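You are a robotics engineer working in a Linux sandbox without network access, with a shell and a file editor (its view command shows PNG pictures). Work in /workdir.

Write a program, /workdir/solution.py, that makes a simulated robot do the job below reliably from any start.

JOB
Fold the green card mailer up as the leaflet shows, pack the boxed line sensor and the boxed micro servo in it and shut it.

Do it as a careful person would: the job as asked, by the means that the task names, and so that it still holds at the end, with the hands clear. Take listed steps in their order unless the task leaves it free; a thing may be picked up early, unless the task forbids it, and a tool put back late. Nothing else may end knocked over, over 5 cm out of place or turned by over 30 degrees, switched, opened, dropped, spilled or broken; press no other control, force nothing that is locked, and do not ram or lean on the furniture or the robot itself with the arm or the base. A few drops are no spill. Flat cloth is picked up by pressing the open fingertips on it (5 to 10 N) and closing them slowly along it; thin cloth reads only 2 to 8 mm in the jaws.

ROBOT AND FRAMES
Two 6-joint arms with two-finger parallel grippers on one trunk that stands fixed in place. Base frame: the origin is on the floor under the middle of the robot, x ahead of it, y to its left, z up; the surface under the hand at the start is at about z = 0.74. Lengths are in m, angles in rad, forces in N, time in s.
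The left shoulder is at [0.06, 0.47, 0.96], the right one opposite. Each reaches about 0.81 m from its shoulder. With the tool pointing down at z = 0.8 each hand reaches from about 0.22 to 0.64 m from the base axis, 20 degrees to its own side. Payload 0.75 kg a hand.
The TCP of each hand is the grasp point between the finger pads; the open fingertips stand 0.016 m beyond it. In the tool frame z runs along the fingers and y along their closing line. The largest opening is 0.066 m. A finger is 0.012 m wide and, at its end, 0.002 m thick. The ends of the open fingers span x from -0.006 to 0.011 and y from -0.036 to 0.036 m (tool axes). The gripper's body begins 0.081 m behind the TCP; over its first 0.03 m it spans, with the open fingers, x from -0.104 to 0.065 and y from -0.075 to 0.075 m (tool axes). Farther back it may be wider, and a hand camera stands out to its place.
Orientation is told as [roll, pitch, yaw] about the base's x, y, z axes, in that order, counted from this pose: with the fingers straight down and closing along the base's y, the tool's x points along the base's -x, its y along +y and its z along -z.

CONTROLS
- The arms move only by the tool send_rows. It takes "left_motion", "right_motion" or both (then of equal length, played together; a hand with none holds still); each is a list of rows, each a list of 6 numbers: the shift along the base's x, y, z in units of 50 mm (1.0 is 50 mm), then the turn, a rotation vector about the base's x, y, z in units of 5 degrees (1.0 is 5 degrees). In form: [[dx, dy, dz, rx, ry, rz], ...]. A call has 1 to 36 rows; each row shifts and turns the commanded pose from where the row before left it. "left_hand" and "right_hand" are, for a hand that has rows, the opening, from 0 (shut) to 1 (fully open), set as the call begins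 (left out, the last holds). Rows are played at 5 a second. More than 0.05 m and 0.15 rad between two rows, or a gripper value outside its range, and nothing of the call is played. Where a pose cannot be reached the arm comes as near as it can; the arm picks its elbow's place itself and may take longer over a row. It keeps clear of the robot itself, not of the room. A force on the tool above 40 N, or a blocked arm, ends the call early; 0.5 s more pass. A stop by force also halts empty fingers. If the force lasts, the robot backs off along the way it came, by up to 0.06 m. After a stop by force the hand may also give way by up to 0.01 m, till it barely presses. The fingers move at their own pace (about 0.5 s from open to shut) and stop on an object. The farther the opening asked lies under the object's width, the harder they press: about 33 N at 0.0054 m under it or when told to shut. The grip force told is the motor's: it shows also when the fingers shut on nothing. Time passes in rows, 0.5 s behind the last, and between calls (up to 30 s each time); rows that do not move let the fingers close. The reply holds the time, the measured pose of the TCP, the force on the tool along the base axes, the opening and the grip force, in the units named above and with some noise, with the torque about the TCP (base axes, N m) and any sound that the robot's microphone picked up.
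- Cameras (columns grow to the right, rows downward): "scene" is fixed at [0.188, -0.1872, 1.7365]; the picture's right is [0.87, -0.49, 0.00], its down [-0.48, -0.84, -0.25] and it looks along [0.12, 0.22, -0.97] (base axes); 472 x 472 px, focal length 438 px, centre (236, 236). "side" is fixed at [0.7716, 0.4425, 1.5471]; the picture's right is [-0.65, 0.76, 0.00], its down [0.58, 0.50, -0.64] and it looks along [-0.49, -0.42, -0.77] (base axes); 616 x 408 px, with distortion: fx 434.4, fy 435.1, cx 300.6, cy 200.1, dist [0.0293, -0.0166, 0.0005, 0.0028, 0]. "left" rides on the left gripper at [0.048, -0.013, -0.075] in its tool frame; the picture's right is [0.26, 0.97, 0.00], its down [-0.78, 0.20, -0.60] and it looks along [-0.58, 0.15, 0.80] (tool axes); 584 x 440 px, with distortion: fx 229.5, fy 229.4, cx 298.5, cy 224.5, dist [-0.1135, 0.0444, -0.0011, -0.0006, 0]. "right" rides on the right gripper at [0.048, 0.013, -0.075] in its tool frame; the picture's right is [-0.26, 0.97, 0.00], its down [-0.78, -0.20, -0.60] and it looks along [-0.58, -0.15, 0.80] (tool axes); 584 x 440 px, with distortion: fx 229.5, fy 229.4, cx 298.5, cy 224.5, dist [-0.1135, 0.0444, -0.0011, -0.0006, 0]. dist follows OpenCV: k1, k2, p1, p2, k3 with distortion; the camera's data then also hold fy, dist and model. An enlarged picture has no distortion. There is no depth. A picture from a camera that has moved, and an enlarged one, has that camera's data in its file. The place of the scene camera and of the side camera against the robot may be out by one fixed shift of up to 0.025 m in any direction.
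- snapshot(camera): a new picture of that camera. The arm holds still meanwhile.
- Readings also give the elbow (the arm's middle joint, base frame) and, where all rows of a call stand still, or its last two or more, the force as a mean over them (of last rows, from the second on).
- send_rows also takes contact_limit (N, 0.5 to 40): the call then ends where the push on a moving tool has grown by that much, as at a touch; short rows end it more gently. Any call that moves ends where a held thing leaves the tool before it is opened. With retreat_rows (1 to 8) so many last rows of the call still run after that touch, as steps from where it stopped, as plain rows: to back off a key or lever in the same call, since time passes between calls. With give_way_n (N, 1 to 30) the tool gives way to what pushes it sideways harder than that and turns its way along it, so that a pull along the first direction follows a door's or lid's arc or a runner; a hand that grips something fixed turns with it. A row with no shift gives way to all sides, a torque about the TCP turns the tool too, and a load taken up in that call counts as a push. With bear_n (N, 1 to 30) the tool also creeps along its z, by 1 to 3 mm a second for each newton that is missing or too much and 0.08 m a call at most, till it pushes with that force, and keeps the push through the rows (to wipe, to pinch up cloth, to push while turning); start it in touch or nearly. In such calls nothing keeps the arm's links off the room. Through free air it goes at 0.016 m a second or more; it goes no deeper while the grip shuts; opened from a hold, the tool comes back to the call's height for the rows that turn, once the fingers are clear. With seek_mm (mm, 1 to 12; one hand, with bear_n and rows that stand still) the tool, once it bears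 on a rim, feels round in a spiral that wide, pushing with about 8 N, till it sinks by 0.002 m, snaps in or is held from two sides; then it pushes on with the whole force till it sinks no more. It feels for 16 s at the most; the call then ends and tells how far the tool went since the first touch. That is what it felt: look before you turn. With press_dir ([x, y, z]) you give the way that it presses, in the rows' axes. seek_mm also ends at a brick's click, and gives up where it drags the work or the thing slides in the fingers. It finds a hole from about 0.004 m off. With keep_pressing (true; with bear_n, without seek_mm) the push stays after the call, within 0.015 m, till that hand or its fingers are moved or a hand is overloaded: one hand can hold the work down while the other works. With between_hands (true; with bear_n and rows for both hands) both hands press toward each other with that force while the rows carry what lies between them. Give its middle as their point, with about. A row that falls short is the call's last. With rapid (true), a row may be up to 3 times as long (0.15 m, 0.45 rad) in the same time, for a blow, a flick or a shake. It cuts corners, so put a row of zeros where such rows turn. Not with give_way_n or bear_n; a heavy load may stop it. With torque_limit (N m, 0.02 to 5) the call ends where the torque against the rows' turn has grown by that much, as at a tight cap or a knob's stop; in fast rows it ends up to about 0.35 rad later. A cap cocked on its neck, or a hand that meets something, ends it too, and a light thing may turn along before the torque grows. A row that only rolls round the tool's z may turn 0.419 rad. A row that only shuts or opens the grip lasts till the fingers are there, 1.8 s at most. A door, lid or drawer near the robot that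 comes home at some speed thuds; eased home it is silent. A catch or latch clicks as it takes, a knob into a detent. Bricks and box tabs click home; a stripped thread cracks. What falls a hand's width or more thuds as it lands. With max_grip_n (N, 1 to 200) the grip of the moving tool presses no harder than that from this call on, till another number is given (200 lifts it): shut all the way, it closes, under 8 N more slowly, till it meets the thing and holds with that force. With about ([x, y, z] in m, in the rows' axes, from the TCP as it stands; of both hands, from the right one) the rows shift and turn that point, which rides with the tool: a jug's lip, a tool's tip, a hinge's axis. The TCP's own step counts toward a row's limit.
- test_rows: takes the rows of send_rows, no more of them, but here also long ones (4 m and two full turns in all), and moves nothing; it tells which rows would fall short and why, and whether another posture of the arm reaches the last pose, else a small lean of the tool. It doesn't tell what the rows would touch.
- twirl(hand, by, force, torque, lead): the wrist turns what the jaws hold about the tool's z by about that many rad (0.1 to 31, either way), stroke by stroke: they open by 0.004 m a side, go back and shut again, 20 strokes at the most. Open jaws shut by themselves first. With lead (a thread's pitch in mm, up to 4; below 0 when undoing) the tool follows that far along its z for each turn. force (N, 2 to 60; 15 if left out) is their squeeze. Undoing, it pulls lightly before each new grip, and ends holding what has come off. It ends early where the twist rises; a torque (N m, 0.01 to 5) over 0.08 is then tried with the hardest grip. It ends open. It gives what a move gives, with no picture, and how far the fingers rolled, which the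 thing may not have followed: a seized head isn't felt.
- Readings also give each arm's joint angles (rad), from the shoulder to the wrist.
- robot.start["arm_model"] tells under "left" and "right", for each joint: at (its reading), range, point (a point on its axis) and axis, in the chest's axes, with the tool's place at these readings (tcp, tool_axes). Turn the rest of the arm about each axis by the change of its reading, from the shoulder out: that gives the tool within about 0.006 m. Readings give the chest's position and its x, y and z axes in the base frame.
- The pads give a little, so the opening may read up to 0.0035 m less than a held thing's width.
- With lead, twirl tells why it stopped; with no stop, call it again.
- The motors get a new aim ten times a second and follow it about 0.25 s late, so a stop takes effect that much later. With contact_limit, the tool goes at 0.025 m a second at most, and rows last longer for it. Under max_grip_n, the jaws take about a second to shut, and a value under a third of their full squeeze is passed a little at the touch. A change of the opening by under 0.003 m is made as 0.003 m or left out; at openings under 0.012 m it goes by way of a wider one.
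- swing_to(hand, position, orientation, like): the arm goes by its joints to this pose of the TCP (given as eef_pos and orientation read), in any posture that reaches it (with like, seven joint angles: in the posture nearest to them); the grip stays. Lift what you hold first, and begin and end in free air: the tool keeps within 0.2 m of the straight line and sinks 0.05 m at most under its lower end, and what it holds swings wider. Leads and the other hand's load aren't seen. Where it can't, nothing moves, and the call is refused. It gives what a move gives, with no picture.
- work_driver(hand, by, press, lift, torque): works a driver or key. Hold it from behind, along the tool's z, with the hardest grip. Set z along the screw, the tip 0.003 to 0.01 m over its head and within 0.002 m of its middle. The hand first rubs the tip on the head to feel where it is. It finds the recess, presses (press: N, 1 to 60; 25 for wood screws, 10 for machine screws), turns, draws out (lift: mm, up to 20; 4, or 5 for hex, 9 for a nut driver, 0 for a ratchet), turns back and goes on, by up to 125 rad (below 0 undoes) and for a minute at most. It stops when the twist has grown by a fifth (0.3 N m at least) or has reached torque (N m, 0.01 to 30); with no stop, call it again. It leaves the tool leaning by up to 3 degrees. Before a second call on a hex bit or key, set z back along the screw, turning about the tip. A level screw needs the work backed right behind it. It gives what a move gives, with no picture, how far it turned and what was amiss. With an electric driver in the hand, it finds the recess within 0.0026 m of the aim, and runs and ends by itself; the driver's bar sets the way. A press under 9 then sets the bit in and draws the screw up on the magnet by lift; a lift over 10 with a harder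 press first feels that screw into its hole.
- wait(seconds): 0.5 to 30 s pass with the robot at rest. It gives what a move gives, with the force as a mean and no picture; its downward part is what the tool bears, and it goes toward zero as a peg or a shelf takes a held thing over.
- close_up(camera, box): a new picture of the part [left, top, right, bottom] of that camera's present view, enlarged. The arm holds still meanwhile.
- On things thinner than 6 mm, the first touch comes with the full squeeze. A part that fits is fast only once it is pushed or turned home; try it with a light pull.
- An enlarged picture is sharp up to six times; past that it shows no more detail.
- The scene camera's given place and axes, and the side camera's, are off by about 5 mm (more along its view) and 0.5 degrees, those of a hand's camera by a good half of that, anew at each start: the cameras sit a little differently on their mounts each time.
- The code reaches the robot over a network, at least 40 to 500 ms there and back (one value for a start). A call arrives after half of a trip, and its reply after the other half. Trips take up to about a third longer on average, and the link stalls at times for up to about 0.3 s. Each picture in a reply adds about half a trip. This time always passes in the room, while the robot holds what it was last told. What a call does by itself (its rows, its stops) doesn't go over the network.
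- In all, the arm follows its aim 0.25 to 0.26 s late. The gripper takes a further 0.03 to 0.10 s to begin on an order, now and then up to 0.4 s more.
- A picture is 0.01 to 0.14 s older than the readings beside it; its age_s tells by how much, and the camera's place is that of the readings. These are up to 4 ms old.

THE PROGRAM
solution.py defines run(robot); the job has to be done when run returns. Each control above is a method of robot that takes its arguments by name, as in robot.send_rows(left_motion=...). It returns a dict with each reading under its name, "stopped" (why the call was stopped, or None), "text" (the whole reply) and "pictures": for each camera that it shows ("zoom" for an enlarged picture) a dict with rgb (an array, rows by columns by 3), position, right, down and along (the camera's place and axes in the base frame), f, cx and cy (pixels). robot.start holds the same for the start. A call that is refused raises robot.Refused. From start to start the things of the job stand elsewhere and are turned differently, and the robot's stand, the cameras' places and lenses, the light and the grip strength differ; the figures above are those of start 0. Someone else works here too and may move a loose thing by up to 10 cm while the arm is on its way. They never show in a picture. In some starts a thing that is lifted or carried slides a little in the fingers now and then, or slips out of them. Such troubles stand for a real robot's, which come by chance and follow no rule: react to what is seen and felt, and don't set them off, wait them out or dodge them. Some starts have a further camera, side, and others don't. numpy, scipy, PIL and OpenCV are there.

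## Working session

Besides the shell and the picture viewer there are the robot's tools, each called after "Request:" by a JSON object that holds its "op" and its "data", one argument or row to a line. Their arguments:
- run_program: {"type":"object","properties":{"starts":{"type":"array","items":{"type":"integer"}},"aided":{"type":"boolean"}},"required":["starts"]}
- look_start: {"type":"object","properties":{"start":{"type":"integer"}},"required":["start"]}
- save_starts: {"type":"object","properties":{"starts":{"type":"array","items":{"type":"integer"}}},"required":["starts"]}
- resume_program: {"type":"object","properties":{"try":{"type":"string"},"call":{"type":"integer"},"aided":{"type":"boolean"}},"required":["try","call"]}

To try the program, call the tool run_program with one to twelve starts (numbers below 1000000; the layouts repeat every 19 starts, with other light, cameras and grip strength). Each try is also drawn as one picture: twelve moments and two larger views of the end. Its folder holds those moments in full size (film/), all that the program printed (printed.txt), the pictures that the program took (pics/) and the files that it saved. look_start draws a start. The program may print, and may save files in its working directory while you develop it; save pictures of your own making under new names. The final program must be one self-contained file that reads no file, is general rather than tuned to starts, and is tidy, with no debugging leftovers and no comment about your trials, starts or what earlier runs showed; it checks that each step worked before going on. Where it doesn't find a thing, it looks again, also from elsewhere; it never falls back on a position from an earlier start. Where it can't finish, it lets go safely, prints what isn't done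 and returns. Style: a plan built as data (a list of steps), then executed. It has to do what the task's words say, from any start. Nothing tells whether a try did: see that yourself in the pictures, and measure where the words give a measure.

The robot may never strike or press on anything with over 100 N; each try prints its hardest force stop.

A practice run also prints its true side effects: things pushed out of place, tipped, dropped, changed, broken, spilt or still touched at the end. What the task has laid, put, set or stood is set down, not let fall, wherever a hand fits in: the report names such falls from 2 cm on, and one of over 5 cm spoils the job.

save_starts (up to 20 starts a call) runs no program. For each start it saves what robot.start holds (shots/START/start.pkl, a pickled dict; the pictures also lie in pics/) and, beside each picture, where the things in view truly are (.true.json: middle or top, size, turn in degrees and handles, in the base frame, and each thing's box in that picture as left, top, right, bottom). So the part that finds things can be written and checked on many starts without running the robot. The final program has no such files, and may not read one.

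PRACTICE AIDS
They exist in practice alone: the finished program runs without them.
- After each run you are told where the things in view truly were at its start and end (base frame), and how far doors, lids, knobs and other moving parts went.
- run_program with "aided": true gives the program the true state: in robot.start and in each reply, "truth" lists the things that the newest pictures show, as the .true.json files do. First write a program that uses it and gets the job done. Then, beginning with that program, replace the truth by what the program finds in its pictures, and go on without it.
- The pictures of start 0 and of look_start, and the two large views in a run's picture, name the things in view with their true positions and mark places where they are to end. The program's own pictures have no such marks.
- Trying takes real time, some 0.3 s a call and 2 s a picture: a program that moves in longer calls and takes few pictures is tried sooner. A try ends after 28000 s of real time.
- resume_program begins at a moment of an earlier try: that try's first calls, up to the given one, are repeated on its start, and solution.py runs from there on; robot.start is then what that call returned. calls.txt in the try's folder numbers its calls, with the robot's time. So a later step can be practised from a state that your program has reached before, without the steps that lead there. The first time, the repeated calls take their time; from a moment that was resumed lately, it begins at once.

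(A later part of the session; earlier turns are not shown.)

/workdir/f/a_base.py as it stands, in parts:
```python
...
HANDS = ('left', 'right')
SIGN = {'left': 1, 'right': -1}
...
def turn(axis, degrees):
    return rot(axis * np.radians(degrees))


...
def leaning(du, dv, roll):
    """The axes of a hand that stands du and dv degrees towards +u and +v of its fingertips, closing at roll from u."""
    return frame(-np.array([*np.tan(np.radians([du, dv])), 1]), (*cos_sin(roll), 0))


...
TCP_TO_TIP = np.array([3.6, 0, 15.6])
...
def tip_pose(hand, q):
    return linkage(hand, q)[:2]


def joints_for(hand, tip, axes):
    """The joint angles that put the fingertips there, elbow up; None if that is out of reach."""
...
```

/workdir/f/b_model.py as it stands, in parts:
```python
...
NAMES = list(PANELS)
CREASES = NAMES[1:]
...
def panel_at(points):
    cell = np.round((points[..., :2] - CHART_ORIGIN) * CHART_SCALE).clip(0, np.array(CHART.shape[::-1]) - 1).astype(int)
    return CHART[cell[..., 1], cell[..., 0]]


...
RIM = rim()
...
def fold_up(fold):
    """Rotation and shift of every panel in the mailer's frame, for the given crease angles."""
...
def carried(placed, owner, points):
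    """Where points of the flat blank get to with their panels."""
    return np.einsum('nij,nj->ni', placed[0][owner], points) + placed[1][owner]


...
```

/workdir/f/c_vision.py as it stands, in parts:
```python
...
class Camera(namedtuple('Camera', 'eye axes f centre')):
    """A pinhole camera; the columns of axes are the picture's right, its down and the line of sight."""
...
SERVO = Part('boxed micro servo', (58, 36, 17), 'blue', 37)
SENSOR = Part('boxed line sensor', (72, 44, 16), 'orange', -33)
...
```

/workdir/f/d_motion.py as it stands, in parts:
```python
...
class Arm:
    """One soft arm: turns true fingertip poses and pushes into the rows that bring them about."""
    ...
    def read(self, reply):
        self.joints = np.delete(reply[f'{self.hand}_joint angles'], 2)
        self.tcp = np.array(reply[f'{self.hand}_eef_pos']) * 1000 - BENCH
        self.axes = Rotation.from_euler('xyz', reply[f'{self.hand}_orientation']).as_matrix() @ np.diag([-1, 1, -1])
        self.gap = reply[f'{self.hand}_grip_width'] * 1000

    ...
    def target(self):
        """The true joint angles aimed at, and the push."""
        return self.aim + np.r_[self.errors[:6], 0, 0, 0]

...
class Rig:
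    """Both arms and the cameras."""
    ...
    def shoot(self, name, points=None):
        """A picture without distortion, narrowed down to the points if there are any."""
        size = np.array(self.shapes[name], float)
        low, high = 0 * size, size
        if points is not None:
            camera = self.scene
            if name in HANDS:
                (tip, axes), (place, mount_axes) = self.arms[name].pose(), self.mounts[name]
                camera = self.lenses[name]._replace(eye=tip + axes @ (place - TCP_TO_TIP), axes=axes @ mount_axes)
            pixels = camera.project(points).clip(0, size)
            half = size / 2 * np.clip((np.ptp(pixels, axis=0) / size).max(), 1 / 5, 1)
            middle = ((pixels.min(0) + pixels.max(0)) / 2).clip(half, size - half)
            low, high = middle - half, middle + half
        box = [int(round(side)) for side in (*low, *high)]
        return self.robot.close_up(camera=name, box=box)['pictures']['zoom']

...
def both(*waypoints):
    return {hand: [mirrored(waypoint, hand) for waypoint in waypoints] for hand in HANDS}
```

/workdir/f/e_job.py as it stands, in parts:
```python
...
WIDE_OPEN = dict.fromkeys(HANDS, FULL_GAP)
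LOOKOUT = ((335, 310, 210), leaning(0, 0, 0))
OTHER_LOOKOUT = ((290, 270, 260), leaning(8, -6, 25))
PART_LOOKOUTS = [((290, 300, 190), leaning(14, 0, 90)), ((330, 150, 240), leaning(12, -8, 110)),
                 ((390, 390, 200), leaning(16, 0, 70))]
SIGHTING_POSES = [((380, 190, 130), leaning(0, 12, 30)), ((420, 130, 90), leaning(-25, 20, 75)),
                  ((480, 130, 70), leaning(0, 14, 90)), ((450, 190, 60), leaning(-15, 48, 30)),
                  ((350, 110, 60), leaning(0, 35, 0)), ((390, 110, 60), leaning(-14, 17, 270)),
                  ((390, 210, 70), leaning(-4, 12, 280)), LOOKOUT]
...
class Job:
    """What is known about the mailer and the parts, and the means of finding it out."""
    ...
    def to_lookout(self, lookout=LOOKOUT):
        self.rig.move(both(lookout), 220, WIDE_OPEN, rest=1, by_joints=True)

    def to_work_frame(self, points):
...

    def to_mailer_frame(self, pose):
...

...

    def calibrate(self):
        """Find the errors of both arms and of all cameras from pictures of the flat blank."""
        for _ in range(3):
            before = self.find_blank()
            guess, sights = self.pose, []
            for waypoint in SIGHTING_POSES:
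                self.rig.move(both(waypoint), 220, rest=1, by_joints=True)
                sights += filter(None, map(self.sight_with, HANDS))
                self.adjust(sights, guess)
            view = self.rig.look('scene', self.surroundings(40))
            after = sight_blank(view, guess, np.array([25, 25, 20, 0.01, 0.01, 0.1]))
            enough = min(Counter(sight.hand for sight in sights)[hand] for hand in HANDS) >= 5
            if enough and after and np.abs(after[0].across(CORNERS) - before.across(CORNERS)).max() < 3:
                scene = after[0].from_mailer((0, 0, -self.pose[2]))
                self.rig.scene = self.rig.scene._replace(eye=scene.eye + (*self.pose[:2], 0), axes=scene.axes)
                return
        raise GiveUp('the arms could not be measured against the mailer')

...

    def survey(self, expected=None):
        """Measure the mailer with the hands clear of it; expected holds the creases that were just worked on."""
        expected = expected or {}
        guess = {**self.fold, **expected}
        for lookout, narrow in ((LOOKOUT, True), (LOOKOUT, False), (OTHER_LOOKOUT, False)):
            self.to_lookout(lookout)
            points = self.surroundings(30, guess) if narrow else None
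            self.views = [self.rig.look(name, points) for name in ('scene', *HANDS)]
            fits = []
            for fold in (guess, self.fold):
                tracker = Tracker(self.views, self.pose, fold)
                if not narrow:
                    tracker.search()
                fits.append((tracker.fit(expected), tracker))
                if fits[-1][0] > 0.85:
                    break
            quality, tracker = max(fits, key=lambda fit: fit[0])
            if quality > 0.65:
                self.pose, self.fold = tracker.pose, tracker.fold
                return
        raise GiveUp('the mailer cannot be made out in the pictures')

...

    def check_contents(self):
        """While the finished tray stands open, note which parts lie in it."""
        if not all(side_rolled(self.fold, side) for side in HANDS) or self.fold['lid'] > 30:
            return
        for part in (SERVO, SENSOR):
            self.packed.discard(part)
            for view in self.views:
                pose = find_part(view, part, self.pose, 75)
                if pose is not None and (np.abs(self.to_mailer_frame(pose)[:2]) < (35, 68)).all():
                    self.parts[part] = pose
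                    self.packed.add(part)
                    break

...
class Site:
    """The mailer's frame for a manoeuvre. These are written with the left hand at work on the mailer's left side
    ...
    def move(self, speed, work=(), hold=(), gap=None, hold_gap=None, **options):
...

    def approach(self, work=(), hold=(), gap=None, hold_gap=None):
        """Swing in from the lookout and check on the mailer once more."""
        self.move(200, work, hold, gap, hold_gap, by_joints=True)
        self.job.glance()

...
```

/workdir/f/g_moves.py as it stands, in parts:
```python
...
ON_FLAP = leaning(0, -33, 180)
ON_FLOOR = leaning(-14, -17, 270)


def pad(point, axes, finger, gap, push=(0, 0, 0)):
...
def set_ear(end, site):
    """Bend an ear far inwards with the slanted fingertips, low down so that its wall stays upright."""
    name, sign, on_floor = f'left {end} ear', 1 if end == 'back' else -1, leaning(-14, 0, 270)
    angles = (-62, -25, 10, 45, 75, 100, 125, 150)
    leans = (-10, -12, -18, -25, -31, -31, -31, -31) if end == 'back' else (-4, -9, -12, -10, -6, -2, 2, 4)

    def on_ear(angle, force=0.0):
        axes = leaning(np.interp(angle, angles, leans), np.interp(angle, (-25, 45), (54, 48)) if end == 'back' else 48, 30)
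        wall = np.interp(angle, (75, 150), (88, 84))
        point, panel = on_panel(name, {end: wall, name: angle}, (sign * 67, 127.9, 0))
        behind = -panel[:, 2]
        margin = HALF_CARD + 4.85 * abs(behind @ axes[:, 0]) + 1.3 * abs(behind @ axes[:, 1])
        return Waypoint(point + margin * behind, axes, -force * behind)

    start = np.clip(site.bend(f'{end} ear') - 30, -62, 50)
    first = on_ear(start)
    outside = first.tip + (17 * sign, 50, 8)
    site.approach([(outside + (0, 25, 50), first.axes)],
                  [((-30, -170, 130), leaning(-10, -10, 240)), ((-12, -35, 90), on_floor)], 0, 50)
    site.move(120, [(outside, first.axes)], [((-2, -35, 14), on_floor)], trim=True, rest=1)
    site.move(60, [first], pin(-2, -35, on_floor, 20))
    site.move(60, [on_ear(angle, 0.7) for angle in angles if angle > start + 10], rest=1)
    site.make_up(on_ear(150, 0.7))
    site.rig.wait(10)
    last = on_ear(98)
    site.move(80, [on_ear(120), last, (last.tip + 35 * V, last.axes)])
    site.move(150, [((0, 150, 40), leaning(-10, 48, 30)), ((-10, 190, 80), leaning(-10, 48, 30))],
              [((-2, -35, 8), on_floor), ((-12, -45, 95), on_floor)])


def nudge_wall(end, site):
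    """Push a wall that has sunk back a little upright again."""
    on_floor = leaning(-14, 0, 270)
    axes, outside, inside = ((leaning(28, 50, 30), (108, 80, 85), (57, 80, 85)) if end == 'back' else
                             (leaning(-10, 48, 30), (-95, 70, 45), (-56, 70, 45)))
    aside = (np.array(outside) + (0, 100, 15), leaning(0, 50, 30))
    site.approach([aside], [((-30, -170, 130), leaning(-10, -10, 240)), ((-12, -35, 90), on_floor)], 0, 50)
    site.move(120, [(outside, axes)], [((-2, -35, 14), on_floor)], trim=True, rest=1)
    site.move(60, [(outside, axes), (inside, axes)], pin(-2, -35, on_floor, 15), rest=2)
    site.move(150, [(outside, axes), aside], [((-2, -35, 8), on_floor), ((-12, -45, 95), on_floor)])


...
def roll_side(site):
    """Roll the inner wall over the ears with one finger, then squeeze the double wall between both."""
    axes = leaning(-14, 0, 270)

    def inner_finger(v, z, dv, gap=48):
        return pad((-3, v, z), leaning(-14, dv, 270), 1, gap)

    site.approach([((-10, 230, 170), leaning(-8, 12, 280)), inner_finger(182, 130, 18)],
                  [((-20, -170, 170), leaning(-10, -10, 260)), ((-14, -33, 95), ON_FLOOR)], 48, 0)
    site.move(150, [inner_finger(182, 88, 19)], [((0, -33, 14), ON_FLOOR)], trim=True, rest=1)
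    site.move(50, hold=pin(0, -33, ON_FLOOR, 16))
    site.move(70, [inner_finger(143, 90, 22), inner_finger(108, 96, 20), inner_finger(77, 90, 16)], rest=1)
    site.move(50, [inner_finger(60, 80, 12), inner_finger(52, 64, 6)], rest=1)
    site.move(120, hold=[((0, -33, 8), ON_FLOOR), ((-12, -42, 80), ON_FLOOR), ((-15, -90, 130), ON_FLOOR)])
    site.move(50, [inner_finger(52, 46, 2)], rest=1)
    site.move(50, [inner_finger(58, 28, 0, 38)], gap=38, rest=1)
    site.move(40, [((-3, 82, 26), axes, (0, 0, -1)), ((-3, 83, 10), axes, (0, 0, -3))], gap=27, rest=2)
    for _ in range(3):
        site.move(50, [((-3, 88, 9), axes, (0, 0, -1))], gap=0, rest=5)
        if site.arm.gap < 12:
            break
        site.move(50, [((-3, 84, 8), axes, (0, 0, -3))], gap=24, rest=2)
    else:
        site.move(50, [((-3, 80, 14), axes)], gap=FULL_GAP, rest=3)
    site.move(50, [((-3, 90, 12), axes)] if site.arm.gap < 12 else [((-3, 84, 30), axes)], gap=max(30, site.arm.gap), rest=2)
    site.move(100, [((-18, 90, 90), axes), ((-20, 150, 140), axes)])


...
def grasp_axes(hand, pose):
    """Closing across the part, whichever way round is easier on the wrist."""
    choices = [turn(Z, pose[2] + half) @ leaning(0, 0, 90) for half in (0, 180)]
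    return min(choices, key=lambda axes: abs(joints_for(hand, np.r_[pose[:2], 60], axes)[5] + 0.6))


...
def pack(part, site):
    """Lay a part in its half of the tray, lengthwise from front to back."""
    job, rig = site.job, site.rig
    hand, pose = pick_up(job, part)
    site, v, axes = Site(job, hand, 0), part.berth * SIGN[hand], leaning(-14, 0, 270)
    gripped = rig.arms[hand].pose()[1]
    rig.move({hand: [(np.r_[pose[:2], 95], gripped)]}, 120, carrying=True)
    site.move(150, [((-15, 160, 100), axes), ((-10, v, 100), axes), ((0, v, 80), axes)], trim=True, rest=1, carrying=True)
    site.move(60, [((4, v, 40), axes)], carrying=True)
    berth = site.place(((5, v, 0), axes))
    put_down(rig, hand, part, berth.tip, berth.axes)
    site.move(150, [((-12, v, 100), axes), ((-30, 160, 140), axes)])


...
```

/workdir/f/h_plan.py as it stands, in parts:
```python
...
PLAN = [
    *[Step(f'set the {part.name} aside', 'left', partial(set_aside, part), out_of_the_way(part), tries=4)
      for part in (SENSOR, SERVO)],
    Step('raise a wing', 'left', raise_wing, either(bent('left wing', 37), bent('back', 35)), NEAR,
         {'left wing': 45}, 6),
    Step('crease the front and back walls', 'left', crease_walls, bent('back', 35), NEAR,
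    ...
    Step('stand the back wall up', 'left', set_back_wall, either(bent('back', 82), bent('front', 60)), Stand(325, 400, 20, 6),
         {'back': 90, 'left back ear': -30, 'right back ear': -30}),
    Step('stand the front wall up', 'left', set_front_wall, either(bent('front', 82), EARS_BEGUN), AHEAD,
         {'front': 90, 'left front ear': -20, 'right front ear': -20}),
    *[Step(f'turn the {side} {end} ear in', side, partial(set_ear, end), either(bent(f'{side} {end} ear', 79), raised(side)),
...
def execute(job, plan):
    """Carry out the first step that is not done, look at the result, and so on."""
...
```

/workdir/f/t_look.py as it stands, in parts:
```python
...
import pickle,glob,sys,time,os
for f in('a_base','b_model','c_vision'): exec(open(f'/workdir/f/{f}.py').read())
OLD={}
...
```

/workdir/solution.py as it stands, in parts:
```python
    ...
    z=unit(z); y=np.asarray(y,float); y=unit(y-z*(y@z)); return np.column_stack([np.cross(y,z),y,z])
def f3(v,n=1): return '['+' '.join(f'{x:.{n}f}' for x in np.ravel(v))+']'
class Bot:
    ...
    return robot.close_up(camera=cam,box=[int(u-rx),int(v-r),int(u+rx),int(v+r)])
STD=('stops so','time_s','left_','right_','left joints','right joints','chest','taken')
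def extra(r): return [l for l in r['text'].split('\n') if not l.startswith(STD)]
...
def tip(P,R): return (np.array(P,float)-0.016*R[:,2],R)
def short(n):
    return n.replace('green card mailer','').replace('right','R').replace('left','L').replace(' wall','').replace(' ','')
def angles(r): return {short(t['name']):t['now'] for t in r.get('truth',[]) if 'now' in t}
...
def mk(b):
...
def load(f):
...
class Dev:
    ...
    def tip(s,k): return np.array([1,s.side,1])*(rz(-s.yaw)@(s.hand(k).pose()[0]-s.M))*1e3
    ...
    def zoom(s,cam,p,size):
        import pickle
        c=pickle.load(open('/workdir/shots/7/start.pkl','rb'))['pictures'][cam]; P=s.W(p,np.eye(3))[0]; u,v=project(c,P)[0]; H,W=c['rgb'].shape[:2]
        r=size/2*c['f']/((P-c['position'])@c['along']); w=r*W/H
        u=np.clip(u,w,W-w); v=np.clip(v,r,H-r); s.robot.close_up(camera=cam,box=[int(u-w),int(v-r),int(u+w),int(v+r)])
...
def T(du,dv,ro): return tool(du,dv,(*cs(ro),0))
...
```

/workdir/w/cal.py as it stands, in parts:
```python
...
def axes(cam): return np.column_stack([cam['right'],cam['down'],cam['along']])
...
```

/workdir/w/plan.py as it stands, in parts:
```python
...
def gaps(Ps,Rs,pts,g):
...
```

```bash
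cd /workdir/f; df -h /workdir | tail -1; python3 - <<'E'
s=open('g_moves.py').read()
s=s.replace("""    choices = [turn(Z, pose[2] + half) @ leaning(0, 0, 90) for half in (0, 180)]
    return min(choices, key=lambda axes: abs(joints_for(hand, np.r_[pose[:2], 60], axes)[5] + 0.6))
""","""    def strain(axes):
        joints = joints_for(hand, np.r_[pose[:2], 90], axes)
        return np.inf if joints is None else abs(joints[5] + 0.9)

    return min((turn(Z, pose[2] + half) @ INTO_TRAY for half in (0, 180)), key=strain)
""").replace("ON_FLOOR = leaning(-14, -17, 270)\n","ON_FLOOR = leaning(-14, -17, 270)\nINTO_TRAY = leaning(-14, 0, 270)\n")
s=s.replace("part.berth * SIGN[hand], leaning(-14, 0, 270)","part.berth * SIGN[hand], INTO_TRAY")
s=s.replace("name, sign, on_floor = f'left {end} ear', 1 if end == 'back' else -1, leaning(-14, 0, 270)","name, sign, on_floor = f'left {end} ear', 1 if end == 'back' else -1, INTO_TRAY").replace("    on_floor = leaning(-14, 0, 270)\n","    on_floor = INTO_TRAY\n").replace("    axes = leaning(-14, 0, 270)\n","    axes = INTO_TRAY\n")
open('g_moves.py','w').write(s)
E
cat > dev.py <<'E'


# ======== development wrapper (not part of the final program)
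import pickle, glob, sys, json, time as _time
SHORT={'front':'F','back':'B','lid':'lid','tuck':'tk'}
for _s in HANDS:
    for _a,_b in(('outer','o'),('top','t'),('inner','i'),('front ear','fe'),('back ear','be'),('wing','w')): SHORT[f'{_s} {_a}']=_s[0].upper()+_b
TRUE={'fold':{},'pose':None,'parts':{}}
def _truth(r):
    for t in r.get('truth',[]):
        n=t['name'].replace('green card mailer','').strip()
        if 'now' in t: TRUE['fold'][n.replace(' wall top',' top').replace(' wall','').replace('lid wing','wing').replace(' flap','')]=t['now']
        elif n=='': TRUE['pose']=np.array([t['centre'][0]*1e3,t['centre'][1]*1e3,(t['yaw']+270)%360-180]); TRUE['tilt']=t['tilt']
        elif 'boxed' in n: TRUE['parts'][n]=np.array([t['centre'][0]*1e3,t['centre'][1]*1e3,t['yaw'],t['centre'][2]*1e3-740])
def _f(v,n=0): return '['+' '.join(f'{x:.{n}f}' for x in np.ravel(v))+']'
def _fold(f): return ' '.join(f'{SHORT[k]}{f[k]:.0f}' for k in CREASES if k in f and abs(f[k])>2.5)
def log(*a):
    with open('log.txt','a') as f: print(*a,file=f)
class Spy:
    def __init__(s,r): s.r=r; s.start=r.start; s.Refused=r.Refused; s.t=r.start['time_s']; _truth(r.start); s.pics=[]; s.text=''
    def __getattr__(s,n):
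        def call(**k):
            r=getattr(s.r,n)(**k); _truth(r); s.t=r.get('time_s',s.t)
            if n=='close_up': s.pics=s.pics[-2:]+[r['pictures']['zoom']['rgb']]
            else: s.text+=' '.join(l for l in r['text'].split('\n') if not l.startswith(('stops so','time_s','left_','right_','left joints','right joints','chest','taken')))[:150]; s.last=r
            return r
        return call
def _wrap(cls,name,after):
    old=getattr(cls,name)
    def new(s,*a,**k):
        try: r=old(s,*a,**k)
        except Exception as e: after(s,a,k,e); raise
        after(s,a,k,r); return r
    setattr(cls,name,new)
def _moved(rig,a,k,r):
    fr=sys._getframe(2)
    while fr.f_code.co_name in('move','approach','new','make_up'): fr=fr.f_back
    o=f'  {rig.robot.t:.0f} {fr.f_code.co_name}:{fr.f_lineno}'
    for h in a[0] if isinstance(a[0],dict) else []:
        arm=rig.arms[h]; tip=arm.pose()[0]; e=tip-tip_pose(h,arm.target())[0]
        if JOB.pose is not None: tip=np.r_[JOB.to_mailer_frame(tip)[:2],tip[2]]
        o+=f" {h[0]}{_f(tip)}e{_f(e)}F{_f(rig.robot.last[h+'_wrist_force'])}g{arm.gap:.0f}"
    if TRUE['pose'] is not None: o+=f" M{_f(TRUE['pose'])}{'/%d'%TRUE['tilt'] if TRUE['tilt'] else ''} "+_fold({k:v for k,v in TRUE['fold'].items() if abs(v-LASTF.get(k,0))>2.5})
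    log(o,rig.robot.text); rig.robot.text=''
LASTF={}
def _surveyed(job,a,k,r):
    sp=job.rig.robot; o=f"{sp.t:.1f} SURVEY {_f(job.pose,1)} q{getattr(job,'quality',0):.2f} {_fold(job.fold)}"
    if TRUE['pose'] is not None:
        o+=f" | dpose{_f(job.pose-TRUE['pose'],1)} "+' '.join(f'{SHORT[k]}:{v:.0f}/{job.fold[k]:.0f}' for k,v in TRUE['fold'].items() if abs(v-job.fold[k])>4)
    log(o); LASTF.clear(); LASTF.update(TRUE['fold'])
    pickle.dump({'views':[(tuple(v.camera),cv2.imencode('.png',p)[1]) for v,p in zip(job.views,sp.pics)],'true':TRUE,'before':BEFORE,'expected':a[0] if a else {},'pose':job.pose,'fold':job.fold},open(f'survey_{sp.t:06.1f}.pkl','wb'))
    BEFORE.update(pose=job.pose.copy(),fold=dict(job.fold))
    if isinstance(r,Exception) and not HYBRID: return
    if HYBRID and TRUE['pose'] is not None:
        job.fold.update({k:v for k,v in TRUE['fold'].items() if abs(v-job.fold[k])>4})
def _save(job,a,k,r):
    sp=job.rig.robot
    d={k:v for k,v in job.__dict__.items() if k not in('rig','views','parts','packed')}
    pickle.dump({'job':d,'parts':{p.name:v for p,v in job.parts.items()},'packed':[p.name for p in job.packed],'scene':tuple(job.rig.scene),'arms':{h:a.__dict__ for h,a in job.rig.arms.items()},'true':TRUE,'shapes':job.rig.shapes,'lenses':{k:tuple(v) for k,v in job.rig.lenses.items()},'mounts':job.rig.mounts},open(f'state_{sp.t:06.1f}.pkl','wb'))
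    if job.packed: log('   packed',{p.name[6:]:_f(job.to_mailer_frame(job.parts[p])) for p in job.packed})
BEFORE={}
_wrap(Rig,'move',_moved); _wrap(Rig,'wait',_moved); _wrap(Job,'survey',_surveyed); _wrap(Job,'check_contents',_save)
_wrap(Job,'calibrate',lambda j,a,k,r:log('CAL',_f(j.pose,1),TRUE['pose'],*[_f(x.errors*([1e3]*6+[1]*3+[1e3]*3)) for x in j.rig.arms.values()],r or ''))
_wrap(Job,'sight_with',lambda j,a,k,r:r or log('   no sight',a))
_wrap(Job,'locate',lambda j,a,k,r:log('LOCATE',a[0].name,r if isinstance(r,Exception) else _f(r),TRUE['parts'].get(a[0].name)))
_Site=Site.__init__
def _site(s,job,hand,attempt):
    _Site(s,job,hand,attempt); st=sys._getframe(1).f_locals.get('step')
    if st:
        log('STEP',st.name,attempt)
        if STOP and STOP in st.name: raise SystemExit
Site.__init__=_site
_print=print
def print(*a,**k):
    _print(*a,**k)
    if not k: log('PRINT',*a)
_run=run; _Job=Job.__init__
def run(robot):
    global JOB
    sp=Spy(robot)
    def init(s,r):
        global JOB
        JOB=s
        if sp.t<1: return _Job(s,r)
        fs=[f for f in glob.glob(f'/workdir/runs/{RESUME}/state_*.pkl') if abs(float(f[-10:-4])-sp.t)<4]; d=pickle.load(open(fs[0],'rb'))
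        s.rig=Rig.__new__(Rig); s.rig.robot=r; s.rig.scene=Camera(*d['scene']); s.rig.shapes=d['shapes']; s.rig.lenses={k:Camera(*v) for k,v in d['lenses'].items()}; s.rig.mounts=d['mounts']; s.rig.clicks=0; s.rig.arms={}
        for h in HANDS: s.rig.arms[h]=Arm.__new__(Arm); s.rig.arms[h].__dict__.update(d['arms'][h])
        s.__dict__.update(d['job']); P={p.name:p for p in(SERVO,SENSOR)}; s.parts={P[k]:v for k,v in d['parts'].items()}; s.packed={P[k] for k in d['packed']}; TRUE.update(d['true']); s.views=[]
        s.calibrate=lambda:None; loc=s.locate; n=[0]
        def locate(p):
            n[0]+=1
            if n[0]>2: return loc(p)
        s.locate=locate; sv=s.survey
        def survey(*a):
            sv(*a)
            if not a: s.check_contents()
        s.survey=survey
    Job.__init__=init
    try: _run(sp)
    except SystemExit: pass
    print('t',sp.t,{k:v for k,v in JOB.tries.items() if v>1})
E
cat > dry.py <<'E'
"""Kinematic dry run of the plan: python3 f/dry.py [x y yaw]"""
import sys,pickle,os
for f in('a_base','b_model','c_vision','d_motion','e_job','g_moves','h_plan'): exec(compile(open(f'/workdir/f/{f}.py').read(),f,'exec'))
from scipy.spatial import cKDTree
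BOX={'rail':((-20,25),(-65,65),(-111,-81)),'body':((-28,28),(-25,25),(-260,-111)),'d405':((-104,-20),(-22,22),(-130,-81)),'pod':((25,65),(-28,28),(-100,-72))}
def boxpts(x,y,z,n=4): return np.array([(a,b,c) for a in np.linspace(*x,n) for b in np.linspace(*y,n+2) for c in np.linspace(*z,3)])
BODY=np.vstack([boxpts(*b) for b in BOX.values()])
def grip_pts(g): return np.vstack([BODY]+[[(x,s*(g/2+y),15.6-d) for x in(-1.3-min(d*.38,24),8.45+min(d*.38,24)) for y in(d*.115,1.3+min(d*.34,38))] for s in(1,-1) for d in(0,10,25,45,70,97)])
G=np.array([(a,b,0) for a in np.arange(-114,280,6.) for b in np.arange(-222,222,6.)]); own=panel_at(G); PO=np.r_[own[own>=0],RIM.owner]; PL=np.vstack([G[own>=0],RIM.point])
def card_gap(h,q,g,X):
    t,R=tip_pose(h,q); X=(X-t)@R+TCP_TO_TIP; out={}
    for k,b in BOX.items():
        b=np.array(b); d=np.linalg.norm(np.maximum(0,np.maximum(b[:,0]-X,X-b[:,1])),axis=1); out[h[0]+k+'-'+NAMES[PO[d.argmin()]]]=d.min()
    dd=15.6-X[:,2]; y=np.abs(X[:,1])-g/2; d=np.maximum(np.maximum(np.abs(X[:,0]-3.6)-4.9-np.minimum(.38*dd,24),np.maximum(-dd,dd-100)),np.maximum(.115*dd-y,y-1.3-np.minimum(.34*dd,38)))
    out[h[0]+'finger-'+NAMES[PO[d.argmin()]]]=d.min(); return out
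class R:
    class Refused(Exception): pass
    start=pickle.load(open('/workdir/shots/7/start.pkl','rb'))
LOG=[]; T=[0]; GAP=dict(WIDE_OPEN)
def play(s,targets,count,carrying,options):
    fr=sys._getframe(1)
    while fr.f_code.co_name in('move','approach','make_up'): fr=fr.f_back
    for h in HANDS: GAP[h]=options.get(h+'_hand',GAP[h]/66.6)*66.6
    LOG.append((f'{fr.f_code.co_name}:{fr.f_lineno}',[{h:(targets[h][i] if h in targets else s.arms[h].target())[:6] for h in HANDS} for i in range(count)],dict(GAP),job.pose.copy())); T[0]+=count*.2+.7
    for h in targets:
        a=s.arms[h]; a.aim=targets[h][-1]; a.joints=a.aim[:6]; t,a.axes=tip_pose(h,a.joints); a.tcp=t-a.axes@TCP_TO_TIP; a.gap=max(GAP[h],1.7)
        if fr.f_code.co_name=='pick_up' and GAP[h]==0: a.gap=fr.f_locals['part'].size[1]-1
Rig.play=play; Rig.wait=lambda s,t:T.__setitem__(0,T[0]+t); Job.glance=lambda s:None; Rig.look=lambda *a:None
def find_part(view,part,c,span,**k): return job.parts[part]
def report(before,after):
    for k,(tag,qs,g,pose) in enumerate(LOG):
        w={'table':999,'plate':999,'hands':999,'q4':9,'lim':9}; gaps={}; fold=before if k<2 else after if k>=len(LOG)-2 else None
        if fold: X=carried(fold_up(fold),PO,PL)@turn(Z,pose[2]).T+(*pose[:2],0)
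        for q in qs:
            P={}
            for h in HANDS:
                t,A=tip_pose(h,q[h]); P[h]=t+(grip_pts(g[h])-TCP_TO_TIP)@A.T
                w['table']=min(w['table'],P[h][:288,2].min()); w['plate']=min(w['plate'],np.maximum(P[h][:,0]-177,P[h][:,2]-93).min()); w['q4']=min(w['q4'],q[h][4])
                w['lim']=min(w['lim'],(q[h]-[-3,-1.815,0.45,-3.05,-1.83,-3.05]).min(),([3,1.22,3.107,3.05,2.2,3.05]-q[h]).min())
                if fold:
                    for a,v in card_gap(h,q[h],g[h],X).items(): gaps[a]=min(gaps.get(a,99),v)
            w['hands']=min(w['hands'],cKDTree(P['left']).query(P['right'])[0].min())
        bad=[f'{a}={v:.2f}' for a,v in w.items() if v<{'table':12,'plate':35,'hands':20,'q4':.22,'lim':.1}[a]]+[f'{a}={v:.0f}' for a,v in gaps.items() if v<(6 if 'finger' in a else 12)]
        if bad: print('   ',tag,*bad)
    LOG.clear()
def survey(s,expected=None):
    before=dict(s.fold); s.fold={**s.fold,**(expected or {})}; s.to_lookout(); report(before,s.fold); T[0]+=3
    if CUR[0].startswith('pack'): p=SERVO if 'servo' in CUR[0] else SENSOR; s.packed.add(p); s.parts[p]=np.r_[s.to_work_frame((5,p.berth,0))[:2],0]
    if 'aside' in CUR[0]: p=SERVO if 'servo' in CUR[0] else SENSOR; s.parts[p][1]=375*np.sign(s.parts[p][1])
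    for h in HANDS: s.clicks[h]+=2*(h in CUR[0] and 'click' in CUR[0])
    if 'front wall up' in CUR[0] and len(sys.argv)>6: s.pose=np.array(sys.argv[4:7],float)
    CUR[0]=''
Job.survey=survey; Job.check_contents=lambda s:None; CUR=['']; old=Site.__init__
def init(s,*a):
    old(s,*a); st=sys._getframe(1).f_locals.get('step')
    if st: CUR[0]=st.name; print(round(T[0]),st.name) if os.environ.get('V') else None
Site.__init__=init
job=Job(R); job.pose=np.array(sys.argv[1:4] or (345,60,20),float); job.parts={SENSOR:np.array([400,-221,-89.]),SERVO:np.array([341,273,-60.])}
job.to_lookout()
for wp in SIGHTING_POSES+[OTHER_LOOKOUT]+PART_LOOKOUTS+[LOOKOUT]: job.rig.move(both(wp),220,by_joints=True)
job.survey(); execute(job,PLAN); print('sim time',round(T[0]))
E
cat > mk.sh <<'E'
#!/bin/bash
# f/mk.sh            -> final program;   f/mk.sh dev [HYBRID] [STOP] [RESUME run]
cd /workdir/f; cat a_base.py b_model.py c_vision.py d_motion.py e_job.py g_moves.py h_plan.py > ../solution.py
if [ "$1" = dev ]; then cat dev.py >> ../solution.py; printf "HYBRID=${2:-0}\nSTOP='$3'\nRESUME='$4'\n" >> ../solution.py; fi
python3 -m py_compile ../solution.py && wc -l ../solution.py
E
chmod +x mk.sh; cd ..; V=1 python3 f/dry.py
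```

```text
/dev/vda        252G  2.0G   80G   3% /
37 set the boxed line sensor aside
66 set the boxed micro servo aside
110 raise a wing
    raise_wing:52 rfinger-lid=2
134 crease the front and back walls
    crease_walls:75 plate=27.00
    crease_walls:76 plate=27.00
    crease_walls:77 plate=27.00
    crease_walls:78 plate=27.00
    crease_walls:81 plate=27.00
    crease_walls:82 plate=27.00
    crease_walls:83 plate=27.00
    crease_walls:84 plate=26.99
    crease_walls:87 plate=34.19
    crease_walls:88 plate=34.19
    crease_walls:89 plate=34.19
    crease_walls:90 plate=34.19
    crease_walls:92 plate=34.19
    crease_walls:93 plate=34.19
    crease_walls:94 plate=30.10 lfinger-left wing=4 rfinger-base=3
190 stand the back wall up
    set_back_wall:116 lim=0.08
    set_back_wall:124 rfinger-right inner=2
249 stand the front wall up
    set_front_wall:145 lfinger-front=1 rfinger-right inner=2
282 turn the left back ear in
    set_ear:169 table=10.59
    set_ear:170 table=10.86
    set_ear:175 rfinger-base=3
315 turn the left front ear in
    set_ear:175 rfinger-base=3
348 turn the right back ear in
    set_ear:169 table=10.59
    set_ear:170 table=10.86
    set_ear:175 lfinger-base=3
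381 turn the right front ear in
    set_ear:175 lfinger-base=3
414 raise the left side wall
    raise_side:225 rfinger-base=3
450 raise the right side wall
    raise_side:225 lfinger-base=3
485 roll the left side wall over
517 roll the right side wall over
548 click the left wall's tabs home
    seat_tabs:263 lfinger-left top=1
562 click the right wall's tabs home
    seat_tabs:263 rfinger-right top=1
576 pack the boxed micro servo
609 pack the boxed line sensor
642 turn the left wing in
    set_wing:351 rfinger-base=2
680 turn the right wing in
    set_wing:341 lrail-left wing=4
    set_wing:351 lrail-left wing=9 lfinger-base=3
719 crease the tuck flap
    crease_tuck:386 rfinger-right outer=1 rfinger-right top=1
748 shut the lid
Setback while trying to shut the lid: the left hand cannot reach that far
sim time 763
```

```bash
cd /workdir; ls; wc -l f/*.py; cat f/mk.sh
```

```text
f
pics
runs
shots
solution.py
start0
w
  141 f/a_base.py
  116 f/b_model.py
  267 f/c_vision.py
  190 f/d_motion.py
  101 f/dev.py
   61 f/dry.py
  205 f/e_job.py
  475 f/g_moves.py
  120 f/h_plan.py
   34 f/t_look.py
 1710 total
#!/bin/bash
# f/mk.sh            -> final program;   f/mk.sh dev [HYBRID] [STOP] [RESUME run]
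cd /workdir/f; cat a_base.py b_model.py c_vision.py d_motion.py e_job.py g_moves.py h_plan.py > ../solution.py
if [ "$1" = dev ]; then cat dev.py >> ../solution.py; printf "HYBRID=${2:-0}\nSTOP='$3'\nRESUME='$4'\n" >> ../solution.py; fi
python3 -m py_compile ../solution.py && wc -l ../solution.py
```

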